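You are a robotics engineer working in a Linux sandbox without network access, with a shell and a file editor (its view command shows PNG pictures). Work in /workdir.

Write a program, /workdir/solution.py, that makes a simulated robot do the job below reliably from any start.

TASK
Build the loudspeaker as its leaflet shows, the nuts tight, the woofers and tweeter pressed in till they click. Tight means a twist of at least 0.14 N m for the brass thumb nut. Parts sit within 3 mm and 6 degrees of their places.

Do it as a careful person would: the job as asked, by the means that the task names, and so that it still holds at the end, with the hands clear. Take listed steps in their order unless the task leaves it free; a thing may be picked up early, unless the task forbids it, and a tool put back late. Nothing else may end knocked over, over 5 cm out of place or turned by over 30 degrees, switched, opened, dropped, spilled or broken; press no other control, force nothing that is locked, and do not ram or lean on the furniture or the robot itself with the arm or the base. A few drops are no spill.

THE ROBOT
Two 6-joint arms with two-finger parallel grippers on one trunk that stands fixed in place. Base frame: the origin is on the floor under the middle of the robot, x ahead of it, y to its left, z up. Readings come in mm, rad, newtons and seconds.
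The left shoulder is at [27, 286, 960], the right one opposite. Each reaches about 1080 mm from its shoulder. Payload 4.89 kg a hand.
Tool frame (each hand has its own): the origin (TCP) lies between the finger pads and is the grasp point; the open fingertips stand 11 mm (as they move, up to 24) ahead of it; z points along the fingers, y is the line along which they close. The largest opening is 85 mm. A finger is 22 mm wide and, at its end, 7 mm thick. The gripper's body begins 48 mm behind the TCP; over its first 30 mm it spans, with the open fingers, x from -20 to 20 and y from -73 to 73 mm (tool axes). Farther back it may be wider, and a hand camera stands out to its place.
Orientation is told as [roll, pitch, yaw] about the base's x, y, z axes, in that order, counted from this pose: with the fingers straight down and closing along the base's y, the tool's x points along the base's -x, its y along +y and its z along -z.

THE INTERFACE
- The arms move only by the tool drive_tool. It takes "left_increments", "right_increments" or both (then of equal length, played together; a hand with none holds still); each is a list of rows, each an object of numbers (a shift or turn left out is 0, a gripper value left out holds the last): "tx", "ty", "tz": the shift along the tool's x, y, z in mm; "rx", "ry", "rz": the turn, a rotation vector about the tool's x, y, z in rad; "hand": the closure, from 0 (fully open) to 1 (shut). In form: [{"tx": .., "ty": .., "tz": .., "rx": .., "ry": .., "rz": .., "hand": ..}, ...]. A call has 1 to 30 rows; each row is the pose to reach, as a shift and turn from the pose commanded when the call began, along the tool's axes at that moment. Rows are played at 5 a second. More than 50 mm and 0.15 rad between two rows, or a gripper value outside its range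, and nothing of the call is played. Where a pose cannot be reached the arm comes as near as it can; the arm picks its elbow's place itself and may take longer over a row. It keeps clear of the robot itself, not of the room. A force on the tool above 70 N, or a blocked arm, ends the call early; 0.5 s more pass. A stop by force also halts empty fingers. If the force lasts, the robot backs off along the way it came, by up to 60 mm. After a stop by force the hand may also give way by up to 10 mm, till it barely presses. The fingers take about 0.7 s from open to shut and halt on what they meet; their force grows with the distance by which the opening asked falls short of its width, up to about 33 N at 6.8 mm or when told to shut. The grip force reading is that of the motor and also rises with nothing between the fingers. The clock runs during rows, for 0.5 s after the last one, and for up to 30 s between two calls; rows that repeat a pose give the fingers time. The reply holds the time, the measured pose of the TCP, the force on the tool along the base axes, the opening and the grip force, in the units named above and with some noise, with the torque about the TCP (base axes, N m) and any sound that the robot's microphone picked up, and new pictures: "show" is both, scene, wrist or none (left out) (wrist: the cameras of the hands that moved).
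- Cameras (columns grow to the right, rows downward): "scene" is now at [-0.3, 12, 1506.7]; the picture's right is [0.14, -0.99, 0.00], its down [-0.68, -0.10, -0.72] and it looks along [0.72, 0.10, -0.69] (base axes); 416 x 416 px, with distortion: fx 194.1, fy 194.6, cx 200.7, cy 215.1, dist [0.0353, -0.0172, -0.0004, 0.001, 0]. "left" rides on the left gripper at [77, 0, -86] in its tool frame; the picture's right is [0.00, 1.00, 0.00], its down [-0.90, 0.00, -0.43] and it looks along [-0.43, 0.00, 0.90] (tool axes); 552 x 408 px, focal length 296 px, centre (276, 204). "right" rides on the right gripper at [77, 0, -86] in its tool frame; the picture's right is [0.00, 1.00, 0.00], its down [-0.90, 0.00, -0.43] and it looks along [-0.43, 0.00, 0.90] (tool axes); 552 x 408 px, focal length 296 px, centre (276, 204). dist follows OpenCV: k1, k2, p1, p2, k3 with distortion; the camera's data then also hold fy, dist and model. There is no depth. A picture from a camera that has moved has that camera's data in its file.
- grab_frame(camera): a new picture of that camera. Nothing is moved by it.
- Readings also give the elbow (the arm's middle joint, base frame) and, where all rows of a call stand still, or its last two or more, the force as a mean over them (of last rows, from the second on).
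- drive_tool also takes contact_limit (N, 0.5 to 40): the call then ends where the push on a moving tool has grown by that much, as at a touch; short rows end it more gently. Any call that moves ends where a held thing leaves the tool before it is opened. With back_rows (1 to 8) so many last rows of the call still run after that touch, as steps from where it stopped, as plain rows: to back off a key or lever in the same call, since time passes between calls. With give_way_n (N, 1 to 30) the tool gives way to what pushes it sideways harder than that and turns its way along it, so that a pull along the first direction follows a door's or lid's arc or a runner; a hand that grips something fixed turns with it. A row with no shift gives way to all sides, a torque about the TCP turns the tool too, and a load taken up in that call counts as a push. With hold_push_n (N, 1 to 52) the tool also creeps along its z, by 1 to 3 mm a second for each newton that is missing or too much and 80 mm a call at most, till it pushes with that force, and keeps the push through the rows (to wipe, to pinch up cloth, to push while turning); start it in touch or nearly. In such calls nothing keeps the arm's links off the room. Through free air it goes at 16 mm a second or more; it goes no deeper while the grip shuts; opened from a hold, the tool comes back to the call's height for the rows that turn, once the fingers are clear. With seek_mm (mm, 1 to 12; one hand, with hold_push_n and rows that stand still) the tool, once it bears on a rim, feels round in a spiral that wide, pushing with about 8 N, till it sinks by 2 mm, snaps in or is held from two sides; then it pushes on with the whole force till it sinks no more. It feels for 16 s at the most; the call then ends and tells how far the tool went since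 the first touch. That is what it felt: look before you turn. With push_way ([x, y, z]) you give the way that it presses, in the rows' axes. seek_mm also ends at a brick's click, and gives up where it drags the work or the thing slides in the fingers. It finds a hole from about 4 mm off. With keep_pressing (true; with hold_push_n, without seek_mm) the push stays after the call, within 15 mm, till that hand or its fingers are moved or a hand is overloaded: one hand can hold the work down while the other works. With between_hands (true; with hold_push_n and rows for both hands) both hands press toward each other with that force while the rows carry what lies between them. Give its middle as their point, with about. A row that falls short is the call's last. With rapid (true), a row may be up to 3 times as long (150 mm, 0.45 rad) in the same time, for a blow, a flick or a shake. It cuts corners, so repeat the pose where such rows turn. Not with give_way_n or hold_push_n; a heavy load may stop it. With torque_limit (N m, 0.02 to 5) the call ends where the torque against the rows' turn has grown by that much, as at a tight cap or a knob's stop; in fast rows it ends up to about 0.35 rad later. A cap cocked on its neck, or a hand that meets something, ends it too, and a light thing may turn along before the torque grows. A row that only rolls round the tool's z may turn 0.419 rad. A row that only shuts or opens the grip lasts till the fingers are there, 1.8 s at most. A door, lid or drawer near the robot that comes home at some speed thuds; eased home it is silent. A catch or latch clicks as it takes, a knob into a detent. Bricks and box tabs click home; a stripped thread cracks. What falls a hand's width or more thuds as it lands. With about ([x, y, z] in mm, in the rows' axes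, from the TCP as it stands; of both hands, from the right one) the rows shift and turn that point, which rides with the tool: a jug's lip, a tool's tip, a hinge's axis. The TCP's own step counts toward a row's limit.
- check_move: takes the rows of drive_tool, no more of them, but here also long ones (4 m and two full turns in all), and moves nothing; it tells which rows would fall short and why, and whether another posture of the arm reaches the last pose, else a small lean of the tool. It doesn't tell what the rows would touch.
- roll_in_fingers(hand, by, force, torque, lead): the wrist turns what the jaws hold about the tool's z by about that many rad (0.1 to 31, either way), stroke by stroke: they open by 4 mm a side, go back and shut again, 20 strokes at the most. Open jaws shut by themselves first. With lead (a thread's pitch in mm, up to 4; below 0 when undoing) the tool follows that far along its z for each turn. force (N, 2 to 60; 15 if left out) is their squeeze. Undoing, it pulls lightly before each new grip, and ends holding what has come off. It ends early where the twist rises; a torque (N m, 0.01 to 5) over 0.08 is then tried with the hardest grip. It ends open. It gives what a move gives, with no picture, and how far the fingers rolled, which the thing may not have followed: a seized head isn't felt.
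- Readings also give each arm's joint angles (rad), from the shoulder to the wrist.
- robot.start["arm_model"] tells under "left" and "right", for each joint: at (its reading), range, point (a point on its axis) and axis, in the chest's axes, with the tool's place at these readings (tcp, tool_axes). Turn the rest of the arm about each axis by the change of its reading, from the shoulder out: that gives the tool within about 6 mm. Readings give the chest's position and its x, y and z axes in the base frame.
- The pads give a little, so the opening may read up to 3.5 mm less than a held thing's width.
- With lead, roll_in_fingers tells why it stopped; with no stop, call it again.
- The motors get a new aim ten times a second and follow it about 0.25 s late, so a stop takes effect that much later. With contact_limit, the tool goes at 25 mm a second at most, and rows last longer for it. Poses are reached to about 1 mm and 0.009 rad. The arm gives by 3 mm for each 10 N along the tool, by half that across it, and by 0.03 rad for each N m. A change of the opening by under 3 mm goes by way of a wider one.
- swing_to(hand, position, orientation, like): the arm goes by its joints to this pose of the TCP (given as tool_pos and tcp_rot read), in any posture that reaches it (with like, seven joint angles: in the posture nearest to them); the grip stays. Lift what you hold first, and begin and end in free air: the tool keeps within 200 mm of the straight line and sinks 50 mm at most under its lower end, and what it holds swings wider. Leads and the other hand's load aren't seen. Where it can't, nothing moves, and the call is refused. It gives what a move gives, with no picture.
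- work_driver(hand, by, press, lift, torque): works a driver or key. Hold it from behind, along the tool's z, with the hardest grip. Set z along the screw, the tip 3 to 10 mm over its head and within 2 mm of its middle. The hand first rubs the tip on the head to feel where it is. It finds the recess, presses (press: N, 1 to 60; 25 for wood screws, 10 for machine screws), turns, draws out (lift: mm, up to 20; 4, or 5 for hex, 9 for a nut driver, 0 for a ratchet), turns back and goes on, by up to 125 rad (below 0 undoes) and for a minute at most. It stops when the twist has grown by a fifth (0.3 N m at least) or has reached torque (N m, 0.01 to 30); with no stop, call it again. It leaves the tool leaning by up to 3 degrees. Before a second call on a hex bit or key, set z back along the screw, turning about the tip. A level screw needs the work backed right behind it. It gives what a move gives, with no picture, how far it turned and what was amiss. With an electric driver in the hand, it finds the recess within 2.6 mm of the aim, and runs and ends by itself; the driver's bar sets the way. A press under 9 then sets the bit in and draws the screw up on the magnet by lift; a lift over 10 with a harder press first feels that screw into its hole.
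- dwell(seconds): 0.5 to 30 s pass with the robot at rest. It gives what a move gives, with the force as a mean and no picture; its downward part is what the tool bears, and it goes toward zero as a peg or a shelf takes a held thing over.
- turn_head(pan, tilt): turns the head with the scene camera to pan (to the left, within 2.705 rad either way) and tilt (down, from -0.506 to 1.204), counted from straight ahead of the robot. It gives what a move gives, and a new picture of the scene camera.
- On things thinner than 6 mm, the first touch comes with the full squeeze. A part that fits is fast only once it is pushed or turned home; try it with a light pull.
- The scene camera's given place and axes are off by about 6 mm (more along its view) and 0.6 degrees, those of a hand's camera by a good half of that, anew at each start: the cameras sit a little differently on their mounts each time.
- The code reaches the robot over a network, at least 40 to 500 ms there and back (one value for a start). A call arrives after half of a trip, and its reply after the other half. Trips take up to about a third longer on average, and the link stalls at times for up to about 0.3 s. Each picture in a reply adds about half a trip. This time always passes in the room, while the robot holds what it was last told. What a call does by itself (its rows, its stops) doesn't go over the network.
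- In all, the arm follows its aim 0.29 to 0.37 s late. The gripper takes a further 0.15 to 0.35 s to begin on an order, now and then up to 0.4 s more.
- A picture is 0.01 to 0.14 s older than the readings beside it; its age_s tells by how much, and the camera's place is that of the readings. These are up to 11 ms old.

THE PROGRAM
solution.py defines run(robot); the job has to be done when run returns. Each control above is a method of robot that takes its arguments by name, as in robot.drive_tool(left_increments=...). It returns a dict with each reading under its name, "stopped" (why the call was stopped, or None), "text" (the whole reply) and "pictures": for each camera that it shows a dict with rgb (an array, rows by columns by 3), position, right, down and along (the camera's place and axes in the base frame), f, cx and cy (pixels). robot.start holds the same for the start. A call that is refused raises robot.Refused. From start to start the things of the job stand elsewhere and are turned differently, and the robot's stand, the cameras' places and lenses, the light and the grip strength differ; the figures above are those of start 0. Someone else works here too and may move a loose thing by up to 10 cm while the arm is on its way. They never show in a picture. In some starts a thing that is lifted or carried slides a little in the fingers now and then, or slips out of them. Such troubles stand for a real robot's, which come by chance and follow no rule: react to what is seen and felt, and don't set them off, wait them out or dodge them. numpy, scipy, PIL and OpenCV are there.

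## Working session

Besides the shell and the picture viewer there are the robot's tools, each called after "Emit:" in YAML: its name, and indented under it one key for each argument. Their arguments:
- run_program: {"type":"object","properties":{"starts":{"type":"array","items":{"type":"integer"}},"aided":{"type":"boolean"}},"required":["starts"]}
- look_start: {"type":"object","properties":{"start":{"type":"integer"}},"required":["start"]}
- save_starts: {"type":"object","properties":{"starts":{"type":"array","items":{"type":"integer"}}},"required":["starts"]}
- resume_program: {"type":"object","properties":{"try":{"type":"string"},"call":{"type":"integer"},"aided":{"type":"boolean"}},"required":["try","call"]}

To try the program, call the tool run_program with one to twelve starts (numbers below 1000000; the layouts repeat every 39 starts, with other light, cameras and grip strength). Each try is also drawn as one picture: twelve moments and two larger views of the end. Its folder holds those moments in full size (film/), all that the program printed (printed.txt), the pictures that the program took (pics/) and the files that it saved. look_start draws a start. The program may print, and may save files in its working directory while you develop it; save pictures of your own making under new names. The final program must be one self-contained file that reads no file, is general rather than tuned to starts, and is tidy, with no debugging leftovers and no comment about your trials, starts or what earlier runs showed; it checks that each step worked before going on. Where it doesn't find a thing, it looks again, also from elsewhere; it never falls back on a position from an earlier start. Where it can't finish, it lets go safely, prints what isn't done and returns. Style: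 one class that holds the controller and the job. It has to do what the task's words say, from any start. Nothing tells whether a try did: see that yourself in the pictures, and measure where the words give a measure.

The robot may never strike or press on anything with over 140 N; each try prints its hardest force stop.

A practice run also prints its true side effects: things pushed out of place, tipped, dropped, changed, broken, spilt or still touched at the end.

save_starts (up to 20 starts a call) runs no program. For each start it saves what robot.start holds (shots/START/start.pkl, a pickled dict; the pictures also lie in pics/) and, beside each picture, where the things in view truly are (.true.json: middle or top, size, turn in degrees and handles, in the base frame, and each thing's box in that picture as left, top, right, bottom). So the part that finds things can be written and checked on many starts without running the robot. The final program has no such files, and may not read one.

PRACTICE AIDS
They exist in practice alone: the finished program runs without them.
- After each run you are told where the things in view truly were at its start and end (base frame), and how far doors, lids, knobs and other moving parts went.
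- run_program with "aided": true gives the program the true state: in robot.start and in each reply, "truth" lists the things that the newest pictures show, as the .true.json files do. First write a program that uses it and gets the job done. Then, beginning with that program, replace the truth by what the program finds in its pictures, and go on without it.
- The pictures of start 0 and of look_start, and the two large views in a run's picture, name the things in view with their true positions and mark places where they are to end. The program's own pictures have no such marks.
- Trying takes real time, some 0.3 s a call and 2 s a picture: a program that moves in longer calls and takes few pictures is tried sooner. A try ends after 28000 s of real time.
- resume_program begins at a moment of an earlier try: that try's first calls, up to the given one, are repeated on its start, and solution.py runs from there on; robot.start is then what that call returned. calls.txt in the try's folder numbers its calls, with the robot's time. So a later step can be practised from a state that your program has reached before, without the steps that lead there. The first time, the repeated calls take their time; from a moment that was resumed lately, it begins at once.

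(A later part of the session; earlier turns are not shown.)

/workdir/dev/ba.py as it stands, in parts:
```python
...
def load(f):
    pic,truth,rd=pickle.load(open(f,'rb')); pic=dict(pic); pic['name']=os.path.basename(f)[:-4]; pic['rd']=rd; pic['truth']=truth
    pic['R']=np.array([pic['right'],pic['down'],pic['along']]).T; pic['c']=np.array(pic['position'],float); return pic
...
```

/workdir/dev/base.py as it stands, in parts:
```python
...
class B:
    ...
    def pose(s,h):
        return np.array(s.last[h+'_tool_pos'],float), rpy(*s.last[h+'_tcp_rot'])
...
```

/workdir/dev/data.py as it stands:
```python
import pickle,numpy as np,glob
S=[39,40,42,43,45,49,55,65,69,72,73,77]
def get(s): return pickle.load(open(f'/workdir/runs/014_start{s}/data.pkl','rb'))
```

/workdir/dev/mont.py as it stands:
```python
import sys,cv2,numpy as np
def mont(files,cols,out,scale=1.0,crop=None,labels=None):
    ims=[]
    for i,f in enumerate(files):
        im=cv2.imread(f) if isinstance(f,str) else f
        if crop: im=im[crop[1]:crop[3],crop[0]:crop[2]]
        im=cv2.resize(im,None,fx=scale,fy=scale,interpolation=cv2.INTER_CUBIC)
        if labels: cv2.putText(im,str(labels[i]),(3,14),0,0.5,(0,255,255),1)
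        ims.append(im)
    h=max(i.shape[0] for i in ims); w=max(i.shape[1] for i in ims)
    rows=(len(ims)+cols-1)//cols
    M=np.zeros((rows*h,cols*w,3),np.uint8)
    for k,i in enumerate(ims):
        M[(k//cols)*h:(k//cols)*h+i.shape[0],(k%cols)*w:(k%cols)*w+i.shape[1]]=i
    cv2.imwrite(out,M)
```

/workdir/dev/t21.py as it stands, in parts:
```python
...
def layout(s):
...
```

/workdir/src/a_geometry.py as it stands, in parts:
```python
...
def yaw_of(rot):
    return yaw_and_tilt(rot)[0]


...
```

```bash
        return pictures

    def survey(self, variant):
        """Pictures of the whole table. Each variant takes them from other places."""
        aside, swing = ((0.0, 0.0), (0.14, 0.9), (-0.14, -0.9))[variant]
        bearings = self.facing + aside + np.linspace(0.52, -0.6, 5)
        sites = [spin(bearing) @ [distance, 0, TABLE]
                 for distance, ring_order in ((690, bearings), (950, bearings[::-1])) for bearing in ring_order]
        pictures = []
        for hand in sorted(HANDS, key=lambda hand: hand != self.hand):
            for site in (site for site in sites if nearer_hand(site) == hand):
                self.use(hand)
                pictures += self.look(site, 390, [swing], 0.35)
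        return pictures

    def calibrate(self, pictures):
        """Learns each camera's colour cast and how it sits on its mount, from its fingers and the things found."""
        sightings = []
        for hand in HANDS:
            own = [picture for picture in pictures if picture.hand == hand]
            if own:
                self.greys[hand][:] = table_grey(own)
                mean = changed(own[0], tool=AT_REST, clear=np.ones_like(own[0].clear),
                               smooth=np.mean([picture.smooth for picture in own], axis=0))
                fingers = thing_at(OPEN_FINGERS, AT_REST)
                self.mounts[hand][:3] -= fit(fingers, [mean], [5, 5, 5, 1e-4, 1e-4, 1e-4]).pose[0] @ CAMERA_AXES
                sightings.append((fingers, np.array([0.1, 0.05, 0.2, 1e-4, 1e-4, 1e-4]), views_of(fingers, [mean], ())))
        things = [self.cabinet, *self.loose] if self.cabinet else []
        for reaches in ((6, 6, 5, 5, 4, 4), (3, 3, 2, 2, 2, 2)) if things else ():
            calibrate(sightings + [(thing, level_slack(9, 0.1), views_of(thing, pictures, without(things, thing)))
                                   for thing in things if is_level(thing) and thing.kind is not PAD], self.mounts, reaches)

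    def get_bearings(self):
        """Finds the cabinet, the two boards and the loose parts."""
        self.hand = HANDS[1]
        self.use(HANDS[0])
        pictures = []
        for variant in range(3):
            pictures += self.survey(variant)
            if not self.cabinet:
                self.calibrate(pictures)
                found = find(CABINET, pictures, region_round(spin(self.facing) @ [830, 0, 0], 480), [], 1)
                if not found:
                    continue
                self.cabinet = found[0]
                for hand in sorted(HANDS, key=lambda hand: hand != self.hand):
                    self.use(hand)
                    pictures += self.look(middle_of(self.cabinet), 270, (-1.0, 1.0))
                self.calibrate(pictures)
            centre = self.cabinet.pose[0]
            self.loose += find(BAFFLE, pictures, region_round(centre, 690), self.obstacles(), self.missing(BAFFLE))
            self.boards = find(BOARD, pictures, region_round(centre, 690, [self.cabinet], 380), self.obstacles(), 2)
            if len(self.boards) == 2:
                self.take_stock(pictures, centre, 690)
                self.calibrate(pictures)
                if variant or not any(map(self.missing, LEAFLET_ORDER)):
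                    self.stands = [thing_at(part.kind.stand, part.pose) for part in self.loose if part.kind.stand]
                    return
        raise RuntimeError("the cabinet and the boards with its parts were not found")

    def take_stock(self, pictures, centre, half, margin=150):
        """Forgets the loose parts that new pictures do not bear out, and finds missing ones round a place."""
        for part in self.loose:
            check = refit(part, pictures, self.obstacles(part))
            if check.seen > 50 and check.match < 0.3:
                self.loose = without(self.loose, part)
        around = region_round(centre, half, self.boards, margin)
        within = region_round(centre, half, [self.cabinet], 0)
        levels = (12, 74) if self.cabinet.kind is CABINET else (83,)
        for kind in SEARCH_ORDER:
            self.loose += find(kind, pictures, around, [self.cabinet, *self.loose], self.missing(kind),
                               self.boards + self.stands)
        for kind, level in itertools.product(SEARCH_ORDER, levels):
            self.loose += find(kind, pictures, within, self.fitted() + self.loose, self.missing(kind),
                               [self.cabinet], TABLE + level)

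    def search(self, kind):
        """Looks the table over until a part of a kind turns up."""
        for variant in range(3):
            pictures = self.survey(variant)
            self.track_cabinet(pictures)
            self.take_stock(pictures, self.cabinet.pose[0], 690, 250)
            if of_kind(self.loose, kind):
                return
        raise RuntimeError(f"no {kind.name} is to be seen")

    def inspect(self, part):
        """Finds a part anew from near by, also if it was moved. Gives it with the pictures that show it."""
        for _ in range(3):
            centre, kind = middle_of(part), part.kind
            self.use(nearer_hand(centre))
            pictures = self.look(centre, 215 + kind.radius / 2)
            known = self.loose = without(self.loose, part)
            self.loose = list(known)
            self.take_stock(pictures, centre, 3 * round((130 + kind.radius) / 3), 250)
            found = [new for new in of_kind(self.loose, kind) if all(new is not old for old in known)]
            if not found:
                break
            part = min(found, key=lambda new: norm(middle_of(new) - centre))
            if norm(middle_of(part) - centre) < 30:
                return part, pictures
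        raise RuntimeError(f"the {part.kind.name} is not where it was")

    def track_cabinet(self, pictures):
        """Fits the cabinet to new pictures, and looks for it if they do not show it where it stood."""
        found = refit(self.cabinet, pictures, self.fitted() + self.loose, 3.0)
        for distance, swings in ((380, (-0.6, 0.6)), (480, (-1.2, 0.0, 1.2))):
            if found.match > LEAST_MATCH:
                break
            pictures = self.look(middle_of(self.cabinet), distance, swings)
            found = (find(self.cabinet.kind, pictures, region_round(self.cabinet.pose[0], 330), [], 1) or [found])[0]
        if found.match < LEAST_MATCH:
            raise RuntimeError("the cabinet is not to be seen")
        old = yaw_of(self.cabinet.pose[1])
        self.cabinet.pose = flat_pose(*found.pose[0][:2], TABLE, old + wrap(yaw_of(found.pose[1]) - old, math.pi))

    def peek(self, rot):
        """Updates the cabinet's pose from straight above, looking past the fingers. Gives the picture."""
        rot = spin(yaw_of(rot @ FINGERS_DOWN)) @ FINGERS_DOWN
        for _ in range(3):
            before = self.cabinet.pose
            self.travel(self.raised((before[0] + 190 * UP - 50 * rot[:, 0], rot)))
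            picture = self.shoot()
            self.track_cabinet([picture])
            if norm(self.cabinet.pose[0] - before[0]) < 10:
                break
        return picture

    def measure_load(self):
        """Sees whether the load has slid in the fingers, and takes that into account."""
        picture, tool = self.shoot(), self.tool
        picture.clear[:] = 1.0
        held, fingers = self.carried(tool), [gripper_at(tool, self.load.width, whole=False)]
        still = fit(held, [picture], [0.3, 0.1, 0.3, 0.003, 0.01, 0.003], fingers, tool[1], wide=False)
        slid = fit(held, [picture], [3.0, 0.1, 3.0, 0.003, 0.1, 0.003], fingers, tool[1])
        if slid.match > max(LEAST_MATCH, still.match + 0.08):
            self.load.hold = compose(inverse(slid.pose), tool)

    # ------------------------------------------------------------ handling

    def pick(self, part, serves):
        """Takes a part up. Tells whether the grip suits the seat, as judged by serves."""
        for _ in range(3):
            part, pictures = self.inspect(part)
            others = self.obstacles(part)
            grasp = plan_grasp(part, others, self.boards, serves)
            if not grasp:
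                raise RuntimeError(f"there is no way to grip the {part.kind.name}")
            hold = compose(inverse(part.pose), grasp.tool)
            self.use(grasp.hand)
            self.set_width(grasp.opening)
            self.travel(backed_off(grasp.tool, HOVER))
            pictures.append(self.shoot())
            check = refit(part, pictures[-1:], others, 0.8)
            if check.match > 0.35 and norm(middle_of(check) - middle_of(part)) < 2.5:
                break
        else:
            raise RuntimeError(f"the {part.kind.name} does not stay where it is seen")
        part.pose = refit(part, pictures, others, 0.8).pose
        tool = compose(part.pose, hold)
        self.move(backed_off(tool, HOVER - 5), exact=True)
        self.feel(tool, 3.0, 4.0)
        if norm(self.tool[0] - tool[0]) > 2.5:
            raise RuntimeError(f"the fingers met something on their way to the {part.kind.name}")
        self.set_width(0)
        if not -3.5 < self.width - grasp.width < 2.5:
            raise RuntimeError(f"the fingers did not close on the {part.kind.name} as they should")
        self.loose = without(self.loose, part)
        self.load = SimpleNamespace(kind=part.kind, width=self.width, hold=compose(inverse(part.pose), self.tool))
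        rise = max(25.0, TABLE + 80 - lowest(part)) if outside([self.cabinet], middle_of(part)) < 0 else 25.0
        self.follow([pulled_in(self.hand, shifted(self.tool, z * UP)) if z > 15 else shifted(self.tool, z * UP)
                     for z in (2, 5, *np.arange(10, rise + 8, 8))])
        return grasp.direct

    def lower(self, goal, entry, proud=0.0):
        """Lowers the load to a pose of the tool, with small nudges where it catches. Tells whether it got there."""
        height = entry + 6
        for nudge in NUDGES:
            aim = shifted(goal, self.carried(goal).pose[1] @ nudge)
            self.move(shifted(aim, height * UP), exact=True)
            self.feel(shifted(aim, (proud - 3) * UP), 3.5)
            height = self.tool[0][2] - goal[0][2]
            if height < proud + 2.5:
                return True
            height += 2.5
        self.move(shifted(self.tool, (entry + 8 - height) * UP), 6.0)
        return False

    def release(self, play=10.0):
        load, self.load = self.load, None
        self.set_width(load.width + play)

    def resting_tool(self, serves, keep_out):
        """The tool's pose that stands the load upright on its stand or a free spot, where it can be taken as serves asks."""
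        kind, hold, obstacles = self.load.kind, self.load.hold, self.obstacles()

        def tool_for(poses):
            tools = [compose(pose, hold) for pose in poses]
            return cheapest([(strain(self.hand, tool), tool) for tool in tools if reachable(self.hand, backed_off(tool, HOVER))],
                            lambda tool: crowding(room_for(way_out(tool), self.load.width + 10, obstacles), 1.0))

        def unfit(spot):
            tool = tool_for([flat_pose(*spot, yaw) for yaw in ALL_ROUND])
            grasp = tool and plan_grasp(self.carried(tool), obstacles, self.boards, serves)
            return math.inf if not grasp else 0.0 if grasp.direct or not takers else 1.0

        if kind.stand:
            empty = [stand for stand in of_kind(self.stands, kind.stand)
                     if all(norm(part.pose[0] - stand.pose[0]) > 30 for part in self.loose)]
            return tool_for([compose(stand.pose, flat_pose(0, 0, 0, yaw)) for stand in empty for yaw in ALONG_Y])
        takers = [hand for hand in HANDS if serves(hand, hold_of(kind.grips[0]))]
        spots, room = free_spots(kind, self.boards, obstacles, [self.cabinet, *keep_out])
        costs = (np.maximum(0, 60 - room) / 25 + np.linalg.norm(spots - self.cabinet.pose[0], axis=1) / 250
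                 + 2 * ~within_reach(self.hand, spots, -15)
                 + 9 * ~np.any([within_reach(hand, spots) for hand in takers or HANDS], axis=0))
        spot = cheapest(zip(costs, spots), unfit)
        return None if spot is None else tool_for([flat_pose(*spot, yaw) for yaw in ALL_ROUND])

    def set_down(self, serves, keep_out=()):
        """Stands the load upright where it is easy to take again."""
        self.travel(self.raised(self.tool))
        self.measure_load()
        goal = self.resting_tool(serves, keep_out)
        if not goal:
            raise RuntimeError(f"there is no room to set the {self.load.kind.name} down")
        self.travel(pulled_in(self.hand, shifted(goal, 22 * UP)))
        if not self.lower(goal, 14, 0.0 if self.load.kind.stand else -1.0) and self.tool[0][2] > goal[0][2] + 30:
            raise RuntimeError(f"the {self.load.kind.name} could not be set down")
        self.loose.append(self.carried(goal))
        self.release()
        self.withdraw()

    # ------------------------------------------------------------ the steps

    def place_cabinet(self):
        """Slides the cabinet to where the hands reach its seats, clearing its way first."""
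        for _ in range(8):
            self.use(nearer_hand(self.cabinet.pose[0]))
            pictures = self.look(middle_of(self.cabinet), 330, (-0.5, 0.5))
            self.track_cabinet(pictures)
            self.take_stock(pictures, self.cabinet.pose[0], 300)
            slide = plan_slide(self.cabinet, self.boards, self.loose)
            if not slide:
                return
            for part in slide.blocking:
                self.pick(part, lambda hand, hold: True)
                self.set_down(lambda hand, hold: True, [thing_at(CABINET, pose) for pose in slide.poses])
            if not slide.blocking:
                self.slide_cabinet(slide)
        raise RuntimeError("the cabinet could not be brought within reach")

    def slide_cabinet(self, slide):
        self.use(slide.hand)
        self.set_width(28)
        self.travel(shifted(compose(self.cabinet.pose, slide.hold), HOVER * UP))
        self.track_cabinet([self.shoot()])
        if norm(self.cabinet.pose[0] - slide.poses[0][0]) > 4:
            return
        tool = compose(self.cabinet.pose, slide.hold)
        self.move(shifted(tool, 30 * UP), exact=True)
        self.feel(tool, 3.0, 4.0)
        if norm(self.tool[0] - tool[0]) > 2.5:
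            raise RuntimeError("the fingers met something on their way to the cabinet's wall")
        self.set_width(0)
        if not 8 < self.width < 15:
            raise RuntimeError("the fingers did not close on the cabinet's wall")
        try:
            self.follow([compose(pose, slide.hold) for pose in slide.poses])
        finally:
            pose = compose(self.tool, inverse(slide.hold))
            self.cabinet.pose = flat_pose(*pose[0][:2], TABLE, yaw_of(pose[1]))
        self.set_width(28)
        self.withdraw()

    def fetch(self, kind):
        """Takes up a part of a kind in a grip that suits one of its empty seats, and gives that seat."""
        def effort(pair):
            centre, site = middle_of(pair[0]), to_world(self.cabinet.pose, pair[1])
            hands = [hand for hand in HANDS if within_reach(hand, site)]
            return not any(within_reach(hand, centre, -25) for hand in hands), len(hands), norm(centre - site)

        def serves(hand, hold):
            return bool(seat_tools(hand, kind, hold, self.cabinet, seat))

        for _ in range(4):
            if not of_kind(self.loose, kind):
                self.search(kind)
            part, seat = min(itertools.product(of_kind(self.loose, kind), self.empty_seats(kind)), key=effort)
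            if self.pick(part, serves):
                return seat
            self.set_down(serves)
        raise RuntimeError(f"no grip on a {kind.name} suits its seat")

    def seat_tool(self, seat):
        """The best pose of the tool with the load at a seat."""
        others = [self.cabinet, *self.fitted()]
        tools = seat_tools(self.hand, self.load.kind, self.load.hold, self.cabinet, seat)
        goal = cheapest([(cost + norm(turn_vector(tool[1] @ self.tool[1].T)) / 8, tool) for cost, tool in tools],
                        lambda tool: crowding(room_for([backed_off(tool, 3)], self.load.width + 8, others), 0.0))
        if not goal:
            raise RuntimeError(f"the {self.load.kind.name} cannot be brought to its seat as it is held")
        return goal

    def insert(self, seat):
        kind = self.load.kind
        for _ in range(2):
            self.peek(self.seat_tool(seat)[1])
            self.travel(shifted(self.seat_tool(seat), (kind.entry + 10) * UP))
            self.measure_load()
            if self.lower(self.seat_tool(seat), kind.entry, kind.proud):
                return
        raise RuntimeError(f"the {kind.name} does not go into its seat")

    def tighten(self, seat):
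        """Spins the nut that rests on a stud down until it is tight."""
        tight = compose(seated(NUT, self.cabinet, seat).pose, hold_of(NUT.grips[0]))[0]
        self.move((tight + NUT.proud * UP, spin(yaw_of(self.tool[1] @ FINGERS_DOWN)) @ FINGERS_DOWN), exact=True)
        for _ in range(8):
            reply = self.command(self.robot.roll_in_fingers, hand=self.hand, by=31, torque=NUT_TORQUE, lead=NUT_PITCH)
            if "rose to the torque" in reply["text"]:
                return
        raise RuntimeError("the thumb nut does not get tight")

    def press_home(self, kind, seat):
        """Presses on a driver's rim with both fingertips until its catch has taken."""
        opening, height = kind.rim
        rim = to_world(seated(kind, self.cabinet, seat).pose, (0, 0, height))
        above = (rim + (tip_length(opening) + 7) * UP, spin(yaw_of(self.tool[1] @ FINGERS_DOWN)) @ FINGERS_DOWN)
        self.move(above, 5.0, exact=True)
        self.set_width(opening)
        for force in (11, 14, 18, 24):
            if self.sounds[-1:] == ["snap"]:
                return
            self.feel(shifted(above, -11 * UP), 1.5, 1.0)
            self.play([{}] * 10, hold_push_n=force)
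            self.move(above, 5.0)
        if self.sounds[-1:] != ["snap"]:
            raise RuntimeError(f"the {kind.name} does not click in")

    def fit_next(self, kind):
        """Fits one part of a kind, and checks that it sits as it should."""
        seat = self.fetch(kind)
        self.sounds = []
        self.insert(seat)
        self.release(7.0 if kind.lean else 10.0)
        if kind is NUT:
            self.tighten(seat)
        if kind.rim:
            self.press_home(kind, seat)
        self.withdraw(max(kind.entry, 25))
        if kind is BAFFLE:
            self.cabinet.kind = CLOSED_CABINET
        self.set_width(OPEN)
        picture = self.peek(self.tool[1])
        self.check_seat(kind, seat, [picture])
        self.filled.append((kind, seat))

    def check_seat(self, kind, seat, pictures):
        pass

    def recover(self):
        """Frees the hand after a setback, and looks at the place where it happened."""
        place = np.append(self.tool[0][:2], TABLE + 20)
        if not self.load:
            self.set_width(self.width + 8)
        if self.headroom(self.tool) < 0:
            self.withdraw(min(70.0, 10 - self.headroom(self.tool)))
        if self.load:
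            self.set_down(lambda hand, hold: True)
        pictures = self.look(place, 340)
        self.track_cabinet(pictures)
        self.take_stock(pictures, place, 270, 250)

    def persist(self, step, *arguments):
        """Does a step, trying anew after each of the first few setbacks."""
        for attempt in range(6):
            try:
                if attempt:
                    self.recover()
                return step(*arguments)
            except RuntimeError as setback:
                print(f"Setback: {setback}.")
        raise RuntimeError("too many setbacks")

    def build(self):
        try:
            self.get_bearings()
            self.persist(self.place_cabinet)
            for kind in LEAFLET_ORDER:
                while self.empty_seats(kind):
                    self.persist(self.fit_next, kind)
            print("The loudspeaker is built.")
        except RuntimeError as failure:
            undone = [f"{len(self.empty_seats(kind))} x {kind.name}" for kind in LEAFLET_ORDER if self.empty_seats(kind)]
            print(f"Gave up: {failure}. Not fitted: {', '.join(undone)}.")
        self.park()


def run(robot):
    SpeakerBuilder(robot).build()
E
python - <<'E'
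p='/workdir/src/e_finding.py'; s=open(p).read()
s=s.replace('''    found = []
    for place, yaw in itertools.islice(patches(kind, pictures, region, known, base), wanted + 3):''','''    found = []
    for place, yaw in itertools.islice(patches(kind, pictures, region, known, base), wanted and wanted + 3):''')
open(p,'w').write(s)
E
cat > dev/wrap.py <<'E'


# ================================================================ dev logging (not in the final file)
import pickle, time, traceback
np.set_printoptions(precision=2, suppress=True, linewidth=200)
NAME={'speaker cabinet':CABINET,'front baffle':BAFFLE,'cabinet brace':BRACE,'damping pad':PAD,'crossover board':CROSSOVER,'woofer':WOOFER,'tweeter':TWEETER,'brass thumb nut':NUT,'speaker parts board':BOARD,'speaker panel board':BOARD}
LOG=open('log.txt','w')
def log(*a): print(*a,file=LOG,flush=True)
def desc(t): return f"{t.kind.name[:5]}{middle_of(t).round(1)} y{math.degrees(yaw_of(t.pose[1])):.1f} T{math.degrees(tilt_of(t.pose[1])):.1f} m{t.match:.2f}"
def short(a):
    if isinstance(a,SimpleNamespace) and hasattr(a,'pose'): return desc(a)
    if isinstance(a,SimpleNamespace): return getattr(a,'name','..')
    if isinstance(a,tuple) and len(a)==2 and getattr(a[1],'shape',0)==(3,3): return f"{a[0].round(1)} y{math.degrees(yaw_of(a[1]@FINGERS_DOWN)):.0f} T{math.degrees(tilt_of(a[1]@FINGERS_DOWN)):.0f}"
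    if isinstance(a,(list,tuple)) and a and isinstance(a[0],SimpleNamespace): return '['+' '.join(short(x) for x in a[:2])+']'
    if callable(a): return ''
    return str(a)[:60]
class Dev(SpeakerBuilder):
    depth=0; calls=0; shots=None; truth=()
    def command(s,control,**kw):
        def wrapped(**kw):
            r=control(**kw); s.calls+=1; s.last=r
            if 'truth' in r and r.get('pictures'): s.truth=r['truth']
            heard=re.findall('heard: (.*)',r['text'])
            if r.get('stopped') or heard: log('  '*s.depth,f'#{s.calls} STOP',str(r.get('stopped'))[:110],heard or '',r.get(s.hand+'_tool_pos'),r.get(s.hand+'_force'),'w',r.get(s.hand+'_grip_width'))
            if 'lead' in kw: log('  '*s.depth,f'#{s.calls} ROLL',r[s.hand+'_tool_pos'],' '.join(l for l in r['text'].split('\n') if not re.match(r'(left|right|chest|head|t:)',l))[:400])
            return r
        return super().command(wrapped,**kw)
    def shoot(s):
        p=super().shoot(); p.call=s.calls
        if s.shots is None: s.shots=[]; log('grab keys',list(s.last)[:8])
        shot=s.last['pictures'][s.hand]
        s.shots.append(dict(call=s.calls,shot={k:shot[k] for k in('rgb','f','cx','cy')},hand=s.hand,tool=p.tool,width=p.width,truth=s.truth,where=list(s.stack),
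            load=s.load and (s.load.kind.name,s.load.hold,s.load.width),cabinet=s.cabinet and (s.cabinet.pose,s.cabinet.kind is CLOSED_CABINET),filled=[(k.name,z) for k,z in s.filled],loose=[(t.kind.name,t.pose) for t in s.loose]))
        return p
    def tr(s,t):
        k=CABINET if t.kind is CLOSED_CABINET else t.kind
        c=[u for u in s.truth if NAME.get(u['name']) is k]
        if not c: return ''
        u=min(c,key=lambda u:norm(u['centre']-middle_of(t)))
        return f" ERR{(middle_of(t)-u['centre']).round(1)} y{wrap(math.degrees(yaw_of(t.pose[1]))-u['yaw'],180)*(not k.round):.1f} T{u['tilt']}"
    def after(s,name,res,a):
        if name=='get_bearings':
            log('mounts',*[s.mounts[h]*[1,1,1,1e3,1e3,1e3] for h in HANDS])
            for t in [s.cabinet,*s.boards,*s.loose]: log('   ',desc(t))
        if name=='inspect': return desc(res[0])+s.tr(res[0])
        if name=='track_cabinet': return desc(s.cabinet)+s.tr(s.cabinet)
        if name=='measure_load': t=s.carried(s.tool); return desc(t)+s.tr(t)
        if name=='pick': return f'{res} {s.hand} w{s.width} '+short(s.tool)
        if name=='lower': return f'{res} '+short(s.tool)
        if name=='take_stock': return 'missing '+' '.join(f'{k.name}{s.missing(k)}' for k in LEAFLET_ORDER if s.missing(k))
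    def check_seat(s,kind,seat,pictures):
        t=seated(kind,s.cabinet,seat); log('  '*s.depth,'SEAT',desc(t),s.tr(t))
        return super().check_seat(kind,seat,pictures)
def traced(name):
    f=getattr(Dev,name)
    def g(s,*a,**k):
        t0=time.process_time(); quiet=name in('track_cabinet','measure_load','take_stock','lower','inspect')
        if not quiet: log('  '*s.depth+f"#{s.calls} t{s.readings['t']:.0f} {name}",*[short(x) for x in a])
        s.depth+=1; s.stack.append(name)
        try: r=f(s,*a,**k)
        except RuntimeError as e:
            log('  '*s.depth+f'#{s.calls} !! {name}: {e}'); raise
        finally: s.depth-=1; s.stack.pop()
        m=s.after(name,r,a)
        if m: log('  '*s.depth+f"#{s.calls} {name} -> {m} ({time.process_time()-t0:.1f}s)")
        return r
    setattr(Dev,name,g)
for _n in 'get_bearings survey take_stock search inspect track_cabinet measure_load pick lower set_down place_cabinet slide_cabinet insert tighten press_home fit_next recover'.split():
    if hasattr(Dev,_n): traced(_n)
_fit=fit
def fit(thing,pictures,slack,*a,**k):
    r=_fit(thing,pictures,slack,*a,**k)
    if DEV.stack and DEV.stack[-1] in('measure_load','track_cabinet','pick','fit_next') and len(pictures)<4:
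        log('  '*DEV.depth+f'  fit {r.kind.name[:5]} n{r.seen} m{r.match:.2f} d{(middle_of(r)-middle_of(thing)).round(1)} r{pose_gap(r.pose,thing.pose)[3:].round(3)}')
    return r
_plan_slide=plan_slide
def plan_slide(*a):
    t0=time.process_time(); r=_plan_slide(*a); log('  plan_slide',r and (r.shift,r.swing,r.hand,[desc(t) for t in r.blocking]),round(time.process_time()-t0,1)); return r
def run(robot):
    global DEV
    DEV=d=Dev(robot); d.stack=[]; t0=time.time()
    try: d.build()
    except Exception: traceback.print_exc(); log(traceback.format_exc())
    log('END calls',d.calls,'t',d.readings['t'],'real',round(time.time()-t0),'cpu',round(time.process_time()))
    pickle.dump(dict(shots=d.shots,mounts=d.mounts,greys=d.greys,boards=[b.pose for b in d.boards],stands=[(t.kind.name,t.pose) for t in d.stands]),open('data.pkl','wb'))
E
cat > dev/build.sh <<'E'
#!/bin/bash
# build.sh        -> solution.py with logging;  build.sh final -> the clean file
cd /workdir; cat src/*.py > solution.py; [ "$1" = final ] || cat dev/wrap.py >> solution.py
python -m py_compile solution.py && python -m pyflakes solution.py 2>/dev/null; wc -l solution.py
E
chmod +x dev/build.sh; dev/build.sh
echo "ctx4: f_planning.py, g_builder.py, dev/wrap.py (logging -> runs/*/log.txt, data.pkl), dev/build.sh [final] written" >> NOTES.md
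cat > dev/t21.py <<'E'
from lib import *
import json
def layout(s):
    T={}
    for c in ['scene','left','right']:
        try: d=json.load(open(f'/workdir/shots/{s}/pics/000_{c}.true.json'))
        except: continue
        for t in d['things']: T[(t['name'],tuple(t['centre']))]=t
    T=truth_things([dict(truth=list(T.values()))])
    for t in T:
        if t.kind is BOARD: t.pose=(np.array([*t.c[:2],740.]),t.pose[1]@spin(math.pi/2))
    B=of_kind(T,BOARD); baf=of_kind(T,BAFFLE)[0]; cab=of_kind(T,CABINET)[0]
    if not any(b.t['name']=='speaker panel board' for b in B): R=baf.pose[1]@spin(math.pi/2); R=R if R[0,0]>0 else R@spin(math.pi); B.append(thing_at(BOARD,(baf.pose[0]*[1,1,0]+[0,0,740]-70*R[:,0],R)))
    if len(B)<2:
        R=B[0].pose[1]; R=R if R[0,0]>0 else R@spin(math.pi); B.append(thing_at(BOARD,(B[0].pose[0]-610*R[:,1],R)))
    return cab,B,[t for t in T if t.kind not in (BOARD,CABINET)] if 0 else [t for t in T if t.kind is not BOARD and t.kind is not CABINET]
if __name__=='__main__':
  for s in range(39):
    cab,B,parts=layout(s); t0=time.time(); r=plan_slide(cab,B,parts); c0=reach_cost(cab.pose[0][None,:2],cab.pose[1],parts)[0]
    out=f'{s} cab{cab.pose[0][:2]} y{math.degrees(yaw_of(cab.pose[1])):.0f} cost {c0:.1f}'
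    if r:
        cab2=thing_at(CABINET,r.poses[-1]); c1=reach_cost(cab2.pose[0][None,:2],cab2.pose[1],parts)[0]; r2=plan_slide(cab2,B,[p for p in parts if all(p is not q for q in r.blocking)])
        out+=f' -> {c1:.1f} shift{r.shift} swing {r.swing:.2f} {r.hand} block {[t.kind.name[:5] for t in r.blocking]} again {r2 and (r2.shift,r2.swing)}'
    print(out,f'{time.time()-t0:.1f}s',flush=True)
E
cd dev; OMP_NUM_THREADS=1 python t21.py
```

```text
1584 solution.py
0 cab[924. 128.] y-82 cost 568.0 -> 3.5 shift[-120.   45.] swing -0.75 left block ['thumb', 'thumb'] again None 0.3s
1 cab[868.  73.] y-91 cost 226.0 -> 0.2 shift[-135.    0.] swing 0.00 left block ['woofe', 'thumb'] again None 0.3s
2 cab[864.  70.] y95 cost 226.5 -> 1.5 shift[-90. -15.] swing 0.00 left block ['cross'] again None 0.3s
3 cab[654. 544.] y-88 cost 0.0 0.2s
4 cab[866.  67.] y-88 cost 225.8 -> 1.0 shift[-75.  15.] swing -0.15 left block [] again None 0.2s
5 cab[874.  27.] y-99 cost 414.2 -> 1.5 shift[-45. -15.] swing 0.00 right block [] again None 0.3s
6 cab[786. -10.] y-172 cost 204.0 -> 0.5 shift[-30.   0.] swing 1.05 right block ['thumb'] again None 0.2s
7 cab[780. 126.] y-94 cost 3.5 -> 1.5 shift[-15. -15.] swing -0.15 right block [] again None 0.3s
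8 cab[808.  86.] y-91 cost 3.0 -> 1.0 shift[-30.   0.] swing 0.15 right block [] again None 0.3s
9 cab[846.  24.] y82 cost 74.2 -> 1.0 shift[-30.  15.] swing 0.15 right block [] again None 0.2s
10 cab[898.  11.] y30 cost 517.0 -> 2.2 shift[-75.   0.] swing 1.20 left block [] again None 0.3s
11 cab[904.  93.] y-173 cost 447.5 -> 276.0 shift[-30. -15.] swing 0.15 left block [] again (array([-45., -60.]), np.float64(-1.3499999999999999)) 0.3s
12 cab[898. -26.] y102 cost 618.8 -> 0.0 shift[-135.    0.] swing 0.00 right block ['cross', 'woofe'] again None 0.2s
13 cab[807.  78.] y81 cost 3.0 0.1s
14 cab[828. -36.] y-87 cost 32.5 -> 0.0 shift[-75.   0.] swing 0.00 left block ['dampi'] again None 0.2s
15 cab[834.  12.] y-11 cost 274.0 -> 52.5 shift[-45.  15.] swing 0.45 right block [] again None 0.3s
16 cab[801. -27.] y-91 cost 1.0 0.1s
17 cab[827. 122.] y-82 cost 54.5 -> 0.2 shift[-105.  -15.] swing 0.00 left block ['thumb'] again None 0.3s
18 cab[879.  69.] y-96 cost 447.5 -> 1.0 shift[-120.   15.] swing 0.45 left block ['dampi', 'tweet'] again None 0.3s
19 cab[838.  83.] y-92 cost 54.5 -> 0.8 shift[-90.   0.] swing 0.30 left block ['dampi', 'tweet'] again None 0.3s
20 cab[843.  18.] y70 cost 53.8 -> 0.5 shift[-60.   0.] swing 0.60 right block [] again None 0.3s
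21 cab[723.  41.] y-41 cost 0.0 0.1s
22 cab[847.  29.] y-107 cost 55.5 -> 1.8 shift[-60.   0.] swing 0.30 right block [] again None 0.2s
23 cab[847. -26.] y89 cost 82.2 -> 0.2 shift[-60.  15.] swing 0.00 left block ['thumb'] again None 0.3s
24 cab[936. 126.] y-85 cost 669.8 -> 2.5 shift[-105.    0.] swing -0.45 left block ['cross', 'thumb'] again None 0.2s
25 cab[756.  95.] y40 cost 2.0 0.1s
26 cab[821. 119.] y-99 cost 54.5 -> 1.5 shift[-60.   0.] swing 0.00 right block [] again None 0.2s
27 cab[799.   7.] y-87 cost 1.8 0.2s
28 cab[792.  82.] y-5 cost 103.0 -> 4.0 shift[ 30. -30.] swing 1.50 left block ['thumb'] again (array([-15.,   0.]), np.float64(0.0)) 0.3s
29 cab[802. -22.] y-3 cost 214.0 -> 0.5 shift[-30.  15.] swing -1.35 left block [] again None 0.4s
30 cab[712. 149.] y175 cost 2.0 -> 0.5 shift[  0. -45.] swing -0.15 left block [] again None 0.3s
31 cab[789.  80.] y95 cost 1.5 0.1s
32 cab[796.  22.] y-90 cost 0.5 0.1s
33 cab[789.  67.] y-88 cost 2.5 0.2s
34 cab[846.  72.] y-90 cost 155.2 -> 2.5 shift[-30.   0.] swing 0.00 right block [] again None 0.2s
35 cab[813.  26.] y-89 cost 2.0 0.1s
36 cab[784.  10.] y-89 cost 0.5 0.1s
37 cab[796.  22.] y-90 cost 1.0 0.1s
38 cab[808. 113.] y-91 cost 53.2 -> 0.5 shift[-45.   0.] swing -0.15 right block [] again None 0.4s
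```

```bash
cd /workdir; wc -l src/*.py; dev/build.sh; cd dev; cat > t22.py <<'E'
from t21 import *
for s in (11,15,28):
    cab,B,parts=layout(s)
    print(s,cab.pose[0],[(b.pose[0],round(math.degrees(yaw_of(b.pose[1]))),hasattr(b,'t')) for b in B])
E
OMP_NUM_THREADS=1 python t22.py; python - <<'E'
import json
for s in (1,15):
  d=json.load(open(f'/workdir/shots/{s}/pics/000_scene.true.json'))
  print([t for t in d['things'] if 'board' in t['name'] and 'cross' not in t['name']])
E
```

```text
  187 src/a_geometry.py
  111 src/b_solids.py
  142 src/c_parts.py
  181 src/d_vision.py
  155 src/e_finding.py
  172 src/f_planning.py
  551 src/g_builder.py
 1499 total
1584 solution.py
11 [904.  93. 740.] [(array([879., 325., 740.]), 3, True), (array([ 910.92, -284.16,  740.  ]), 3, False)]
15 [834.  12. 740.] [(array([803., 351., 740.]), 0, True), (array([ 828., -226.,  740.]), -1, True)]
28 [792.  82. 740.] [(array([ 820., -243.,  740.]), -6, True), (array([820., 356., 740.]), 7, True)]
[{'name': 'speaker parts board', 'centre': [828.0, -234.0, 744.0], 'size': [270.0, 310.0, 8.0], 'yaw': -93.0, 'tilt': 0, 'foot_top_z': [740.0, 748.0], 'box': [234, 166, 295, 215]}]
[{'name': 'speaker panel board', 'centre': [803.0, 351.0, 750.0], 'size': [270.0, 310.0, 20.0], 'yaw': -90.0, 'tilt': 0, 'foot_top_z': [740.0, 760.0], 'box': [128, 160, 183, 198]}, {'name': 'speaker parts board', 'centre': [828.0, -226.0, 744.0], 'size': [270.0, 310.0, 8.0], 'yaw': -91.0, 'tilt': 0, 'foot_top_z': [740.0, 748.0], 'box': [230, 162, 280, 203]}]
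```

Emit:
run_program:
  starts: [75,60]
  aided: true

```text
start 75: the program ran to its end; ended at 24 s after 13 calls; force stops 0; side effects: none; picture: runs/015_start75/film.png
truly, at the start (base frame, mm): speaker cabinet middle [784.0, 10.0, 788.0], turned -89.0 degrees; cabinet brace middle [615.0, 393.0, 778.0], turned 4.0 degrees; cabinet brace middle [625.0, 253.0, 778.0], turned 4.0 degrees; crossover board middle [913.0, 9.0, 752.0], turned 7.0 degrees; damping pad middle [686.0, 488.0, 755.0], turned -39.0 degrees; damping pad middle [676.0, 160.0, 754.0], turned -162.0 degrees; front baffle middle [820.0, 338.0, 764.0], turned -86.0 degrees; woofer middle [596.0, -125.0, 758.0], turned -94.0 degrees; woofer middle [879.0, -348.0, 766.0], turned -152.0 degrees; tweeter middle [909.0, -208.0, 761.0], turned -87.0 degrees; brass thumb nut middle [690.0, -4.0, 746.0], turned 38.0 degrees; brass thumb nut middle [634.0, 46.0, 746.0], turned -143.0 degrees; brass thumb nut middle [798.0, -292.0, 754.0], turned 153.0 degrees; brass thumb nut middle [742.0, -330.0, 754.0], turned 153.0 degrees; speaker parts board middle [775.0, -292.0, 744.0], turned -92.0 degrees; speaker panel board middle [750.0, 333.0, 750.0], turned -86.0 degrees
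truly, at the end (base frame, mm): speaker cabinet middle [784.0, 10.0, 788.0], turned -89.0 degrees; cabinet brace middle [615.0, 393.0, 778.0], turned 4.0 degrees; cabinet brace middle [625.0, 253.0, 778.0], turned 4.0 degrees; crossover board middle [913.0, 9.0, 752.0], turned 7.0 degrees; damping pad middle [686.0, 488.0, 755.0], turned -39.0 degrees; damping pad middle [676.0, 160.0, 754.0], turned -162.0 degrees; front baffle middle [820.0, 338.0, 764.0], turned -86.0 degrees; woofer middle [596.0, -125.0, 758.0], turned -94.0 degrees; woofer middle [879.0, -348.0, 766.0], turned -152.0 degrees; tweeter middle [909.0, -208.0, 761.0], turned -87.0 degrees; brass thumb nut middle [690.0, -4.0, 746.0], turned 38.0 degrees; brass thumb nut middle [798.0, -292.0, 754.0], turned 153.0 degrees; brass thumb nut middle [742.0, -330.0, 754.0], turned 153.0 degrees
Gave up: the left arm did not get where it was sent (stopped in row 11 (left hand): the arm was blocked (forearm on something outside); the commanded pose is now the measured one). Not fitted: 1 x crossover board, 2 x damping pad, 2 x brace, 1 x baffle, 4 x thumb nut, 1 x tweeter, 2 x woofer.

start 60: the program ran to its end; ended at 26 s after 15 calls; force stops 0; side effects: none; picture: runs/015_start60/film.png
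truly, at the start (base frame, mm): speaker cabinet middle [723.0, 41.0, 788.0], turned -41.0 degrees; cabinet brace middle [620.0, 411.0, 778.0], turned 2.0 degrees; cabinet brace middle [626.0, 271.0, 778.0], turned 2.0 degrees; crossover board middle [816.0, -290.0, 760.0], turned 46.0 degrees; damping pad middle [644.0, 505.0, 754.0], turned -179.0 degrees; damping pad middle [680.0, 283.0, 758.0], turned 116.0 degrees; front baffle middle [822.0, 349.0, 764.0], turned -88.0 degrees; woofer middle [692.0, -347.0, 766.0], turned -51.0 degrees; woofer middle [889.0, -481.0, 758.0], turned -38.0 degrees; tweeter middle [630.0, -188.0, 761.0], turned 95.0 degrees; brass thumb nut middle [679.0, -507.0, 746.0], turned 99.0 degrees; brass thumb nut middle [745.0, -213.0, 754.0], turned -103.0 degrees; brass thumb nut middle [793.0, -190.0, 754.0], turned -163.0 degrees; brass thumb nut middle [908.0, -222.0, 754.0], turned 141.0 degrees; speaker panel board middle [752.0, 346.0, 750.0], turned -88.0 degrees; speaker parts board middle [758.0, -273.0, 744.0], turned -91.0 degrees
truly, at the end (base frame, mm): speaker cabinet middle [723.0, 41.0, 788.0], turned -41.0 degrees; cabinet brace middle [620.0, 411.0, 778.0], turned 2.0 degrees; cabinet brace middle [626.0, 271.0, 778.0], turned 2.0 degrees; crossover board middle [816.0, -290.0, 760.0], turned 46.0 degrees; damping pad middle [644.0, 505.0, 754.0], turned -179.0 degrees; damping pad middle [680.0, 283.0, 758.0], turned 116.0 degrees; front baffle middle [822.0, 349.0, 764.0], turned -88.0 degrees; woofer middle [692.0, -347.0, 766.0], turned -51.0 degrees; woofer middle [889.0, -481.0, 758.0], turned -38.0 degrees; tweeter middle [630.0, -188.0, 761.0], turned 95.0 degrees; brass thumb nut middle [679.0, -507.0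, 746.0], turned 99.0 degrees
Gave up: the left arm did not get where it was sent (stopped in row 4 (left hand): the arm was blocked; the commanded pose is now the measured one). Not fitted: 1 x crossover board, 2 x damping pad, 2 x brace, 1 x baffle, 4 x thumb nut, 1 x tweeter, 2 x woofer.
```

```bash
cd /workdir; cat runs/015_start75/log.txt runs/015_start60/log.txt; cat runs/015_start75/calls.txt; python - <<'E'
import pickle
for s in (75,60):
    d=pickle.load(open(f'runs/015_start{s}/data.pkl','rb'))
    for p in d['shots']: print(p['call'],p['tool'][0].round())
E
```

```text
#0 t0 get_bearings
  #1 t3 survey 0
grab keys ['stopped', 'text', 'taken', 'truth', 'pictures']
     #12 STOP stopped in row 11 (left hand): the arm was blocked (forearm on something outside); the commanded pose is now t  [752.8, 501.6, 1027.6] [0.0, 0.4, 0.0] w 85.2
    #12 !! survey: the left arm did not get where it was sent (stopped in row 11 (left hand): the arm was blocked (forearm on something outside); the commanded pose is now the measured one)
  #12 !! get_bearings: the left arm did not get where it was sent (stopped in row 11 (left hand): the arm was blocked (forearm on something outside); the commanded pose is now the measured one)
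END calls 13 t 24.0 real 18 cpu 0
#0 t0 get_bearings
  #1 t3 survey 0
grab keys ['stopped', 'text', 'taken', 'truth', 'pictures']
     #14 STOP stopped in row 4 (left hand): the arm was blocked; the commanded pose is now the measured one  [727.5, 504.3, 1032.8] [0.6, 0.3, 0.7] w 85.1
    #14 !! survey: the left arm did not get where it was sent (stopped in row 4 (left hand): the arm was blocked; the commanded pose is now the measured one)
  #14 !! get_bearings: the left arm did not get where it was sent (stopped in row 4 (left hand): the arm was blocked; the commanded pose is now the measured one)
END calls 15 t 25.6 real 20 cpu 0
1 2.9 s drive_tool
2 5.3 s drive_tool
3 5.5 s grab_frame
4 8.2 s drive_tool
5 8.4 s grab_frame
6 11.1 s drive_tool
7 11.3 s grab_frame
8 14.2 s drive_tool
9 14.4 s grab_frame
10 17.4 s drive_tool
11 17.6 s grab_frame
12 20.4 s drive_tool
13 24.0 s drive_tool
3 [ 529.  379. 1028.]
5 [ 614.  218. 1025.]
7 [ 646.   36. 1028.]
9 [ 876.   47. 1020.]
11 [ 863.  283. 1025.]
3 [ 535.  376. 1027.]
5 [ 611.  213. 1029.]
7 [ 649.   33. 1026.]
9 [ 878.   38. 1019.]
11 [ 860.  276. 1030.]
13 [ 751.  502. 1028.]
```

View /workdir/runs/015_start75/film.png

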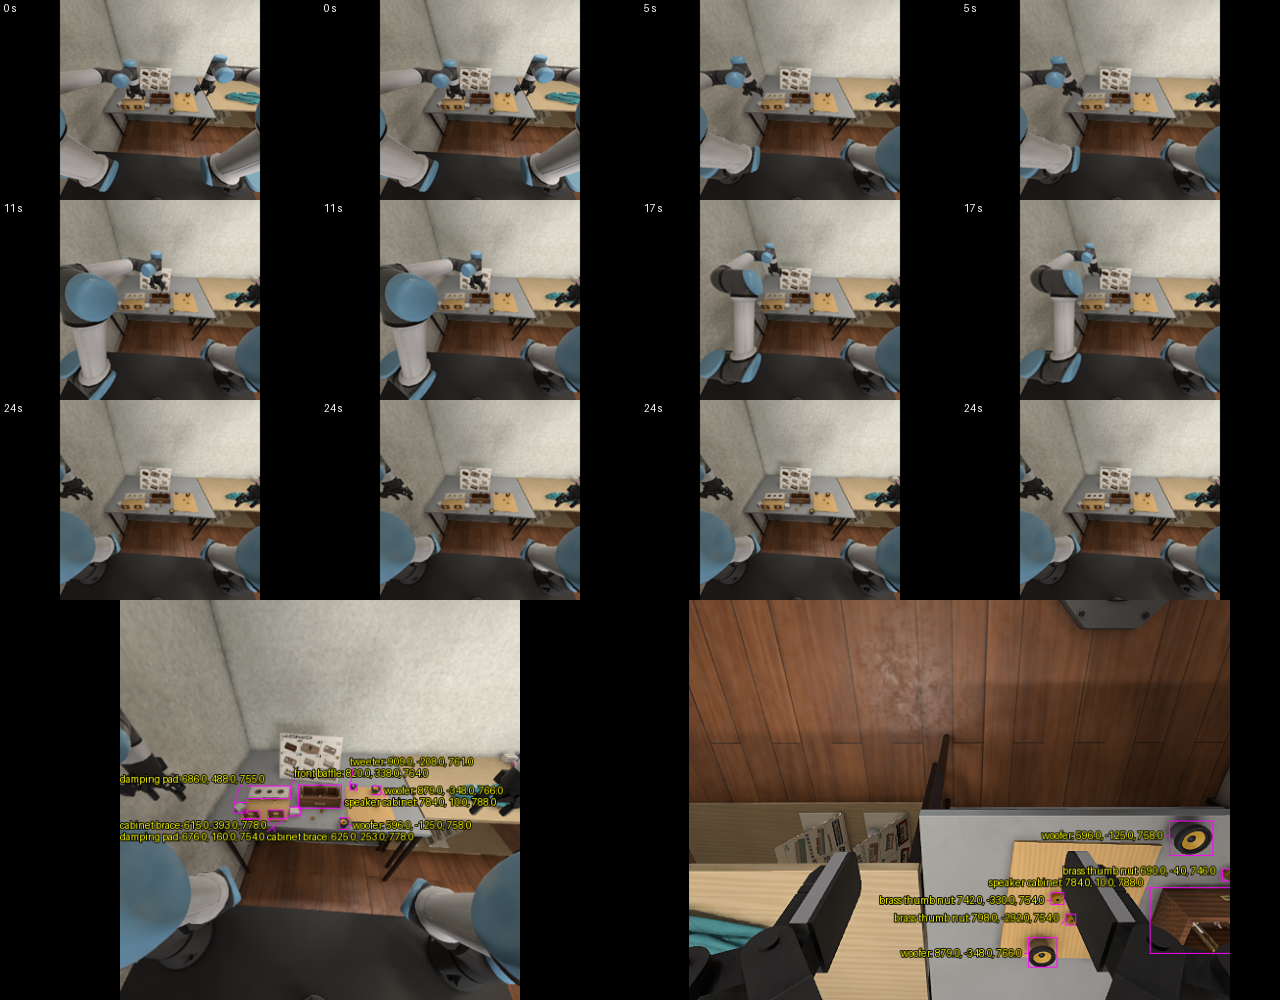

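```bash
cd /workdir; cat dev/rect.py | head -30; python - <<'E'
import pickle,numpy as np,json
st=pickle.load(open('shots/36/start.pkl','rb'))
print(json.dumps(st['arm_model']['left'])[:1800])
print({k:(v if k!='rgb' else v.shape) for k,v in st['pictures']['scene'].items()})
E
cat > dev/t23.py <<'E'
from lib import *
def scene_plan(s,z,x0=-200,x1=1500,y0=-800,y1=1400,res=4):
    st=pickle.load(open(f'/workdir/shots/{s}/start.pkl','rb')); c=st['pictures']['scene']
    X,Y=np.meshgrid(np.arange(x1,x0,-res),np.arange(y1,y0,-res),indexing='ij'); P=np.stack([X,Y,0*X+z],-1).astype(float)
    L=(P-np.array(c['position']))@np.array([c['right'],c['down'],c['along']]).T; L[...,2]=np.maximum(L[...,2],1)
    u=cv2.projectPoints(L.reshape(-1,3),np.zeros(3),np.zeros(3),np.array([[c['f'],0,c['cx']],[0,c.get('fy',c['f']),c['cy']],[0,0,1.]]),np.array(c.get('dist',[0]*5),float))[0].reshape(*X.shape,2).astype(np.float32)
    im=cv2.remap(c['rgb'][...,::-1].copy(),u[...,0],u[...,1],cv2.INTER_CUBIC)
    for y in range(-600,1400,200): cv2.line(im,((y1-y)//res,0),((y1-y)//res,12),(0,255,255)); cv2.putText(im,str(y),((y1-y)//res-12,24),0,.33,(0,255,255))
    for y in (600,800,1000):
        for x in range(0,1400,100): cv2.circle(im,((y1-y)//res,(x1-x)//res),1,(0,255,255),-1)
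    return im
if __name__=='__main__':
    S=list(map(int,sys.argv[1:])); mont([scene_plan(s,z) for z in (0,740) for s in S],len(S),'/workdir/v/a.png',0.85,labels=S*2)
E
cd dev; python t23.py 36 7 3 12
```

```text
import sys; sys.path.insert(0,'/workdir/dev')
from ba import *
from mont import mont
def rect(p,x,o,ex,ey,xr,yr,s=4,grid=10):
    xs=np.arange(xr[0],xr[1],1/s); ys=np.arange(yr[1],yr[0],-1/s)
    P=np.array(o,float)+xs[None,:,None]*np.array(ex)+ys[:,None,None]*np.array(ey)
    uv=proj(p,x,P).astype(np.float32)
    im=cv2.remap(p['rgb'][...,::-1],uv[...,0],uv[...,1],cv2.INTER_CUBIC)
    im=(255*(im/255.)**0.7).astype(np.uint8)
    if grid:
        for gx in range(int(np.ceil(xr[0]/grid))*grid,int(xr[1]),grid):
            for gy in range(int(np.ceil(yr[0]/grid))*grid,int(yr[1]),grid):
                u,v=int((gx-xr[0])*s),int((yr[1]-gy)*s)
                cv2.drawMarker(im,(u,v),(255,255,0) if gx and gy else (0,0,255),cv2.MARKER_CROSS,5 if (gx%50 or gy%50) else 11,1)
    return im
def ax(yaw):
    a=np.radians(yaw); return np.array([np.cos(a),np.sin(a),0]),np.array([-np.sin(a),np.cos(a),0])
{"at": [0.20228, 0.0829, 0.0, 1.82108, 1.90415, 1.57062, 0.20228], "range": [[-2.96706, 2.96706], [-1.65806, 1.95477], [0.0, 0.0], [0.03491, 2.86234], [-1.15192, 4.76475], [-2.96706, 2.96706], [-3.05433, 3.05433]], "point": [[60.0, 420.0, 0.0], [32.3, 284.8, 0.0], [32.3, 284.8, 0.0], [93.1, 406.1, 423.5], [456.0, 331.6, 295.3], [430.4, 207.2, 295.3], [528.4, 187.1, 195.3]], "axis": [[0.0, 0.0, -1.0], [0.2009, 0.9796, 0.0], [0.0, 0.0, 0.0], [0.2009, 0.9796, 0.0], [-0.2009, -0.9796, 0.0], [0.9796, -0.2009, 0.0001], [0.0, 0.0001, 1.0]], "slides": [false, false, false, false, false, false, false], "tcp": [528.4, 187.1, 53.3], "tool_axes": [[-1.0, 0.0, 0.0], [0.0, 1.0, -0.0001],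 [0.0, -0.0001, -1.0]]}
{'position': array([  -2.1,    3.9, 1502.4]), 'right': array([ 0.0464, -0.9989,  0.    ]), 'down': array([-0.7265, -0.0338, -0.6864]), 'along': array([ 0.6856,  0.0319, -0.7273]), 'f': 210.9, 'cx': 200.7, 'cy': 215.1, 'fy': 211.4, 'dist': array([ 0.0353, -0.0172, -0.0004,  0.001 ,  0.    ]), 'model': 'radial', 'age_s': 0.094, 'rgb': (416, 416, 3)}
```

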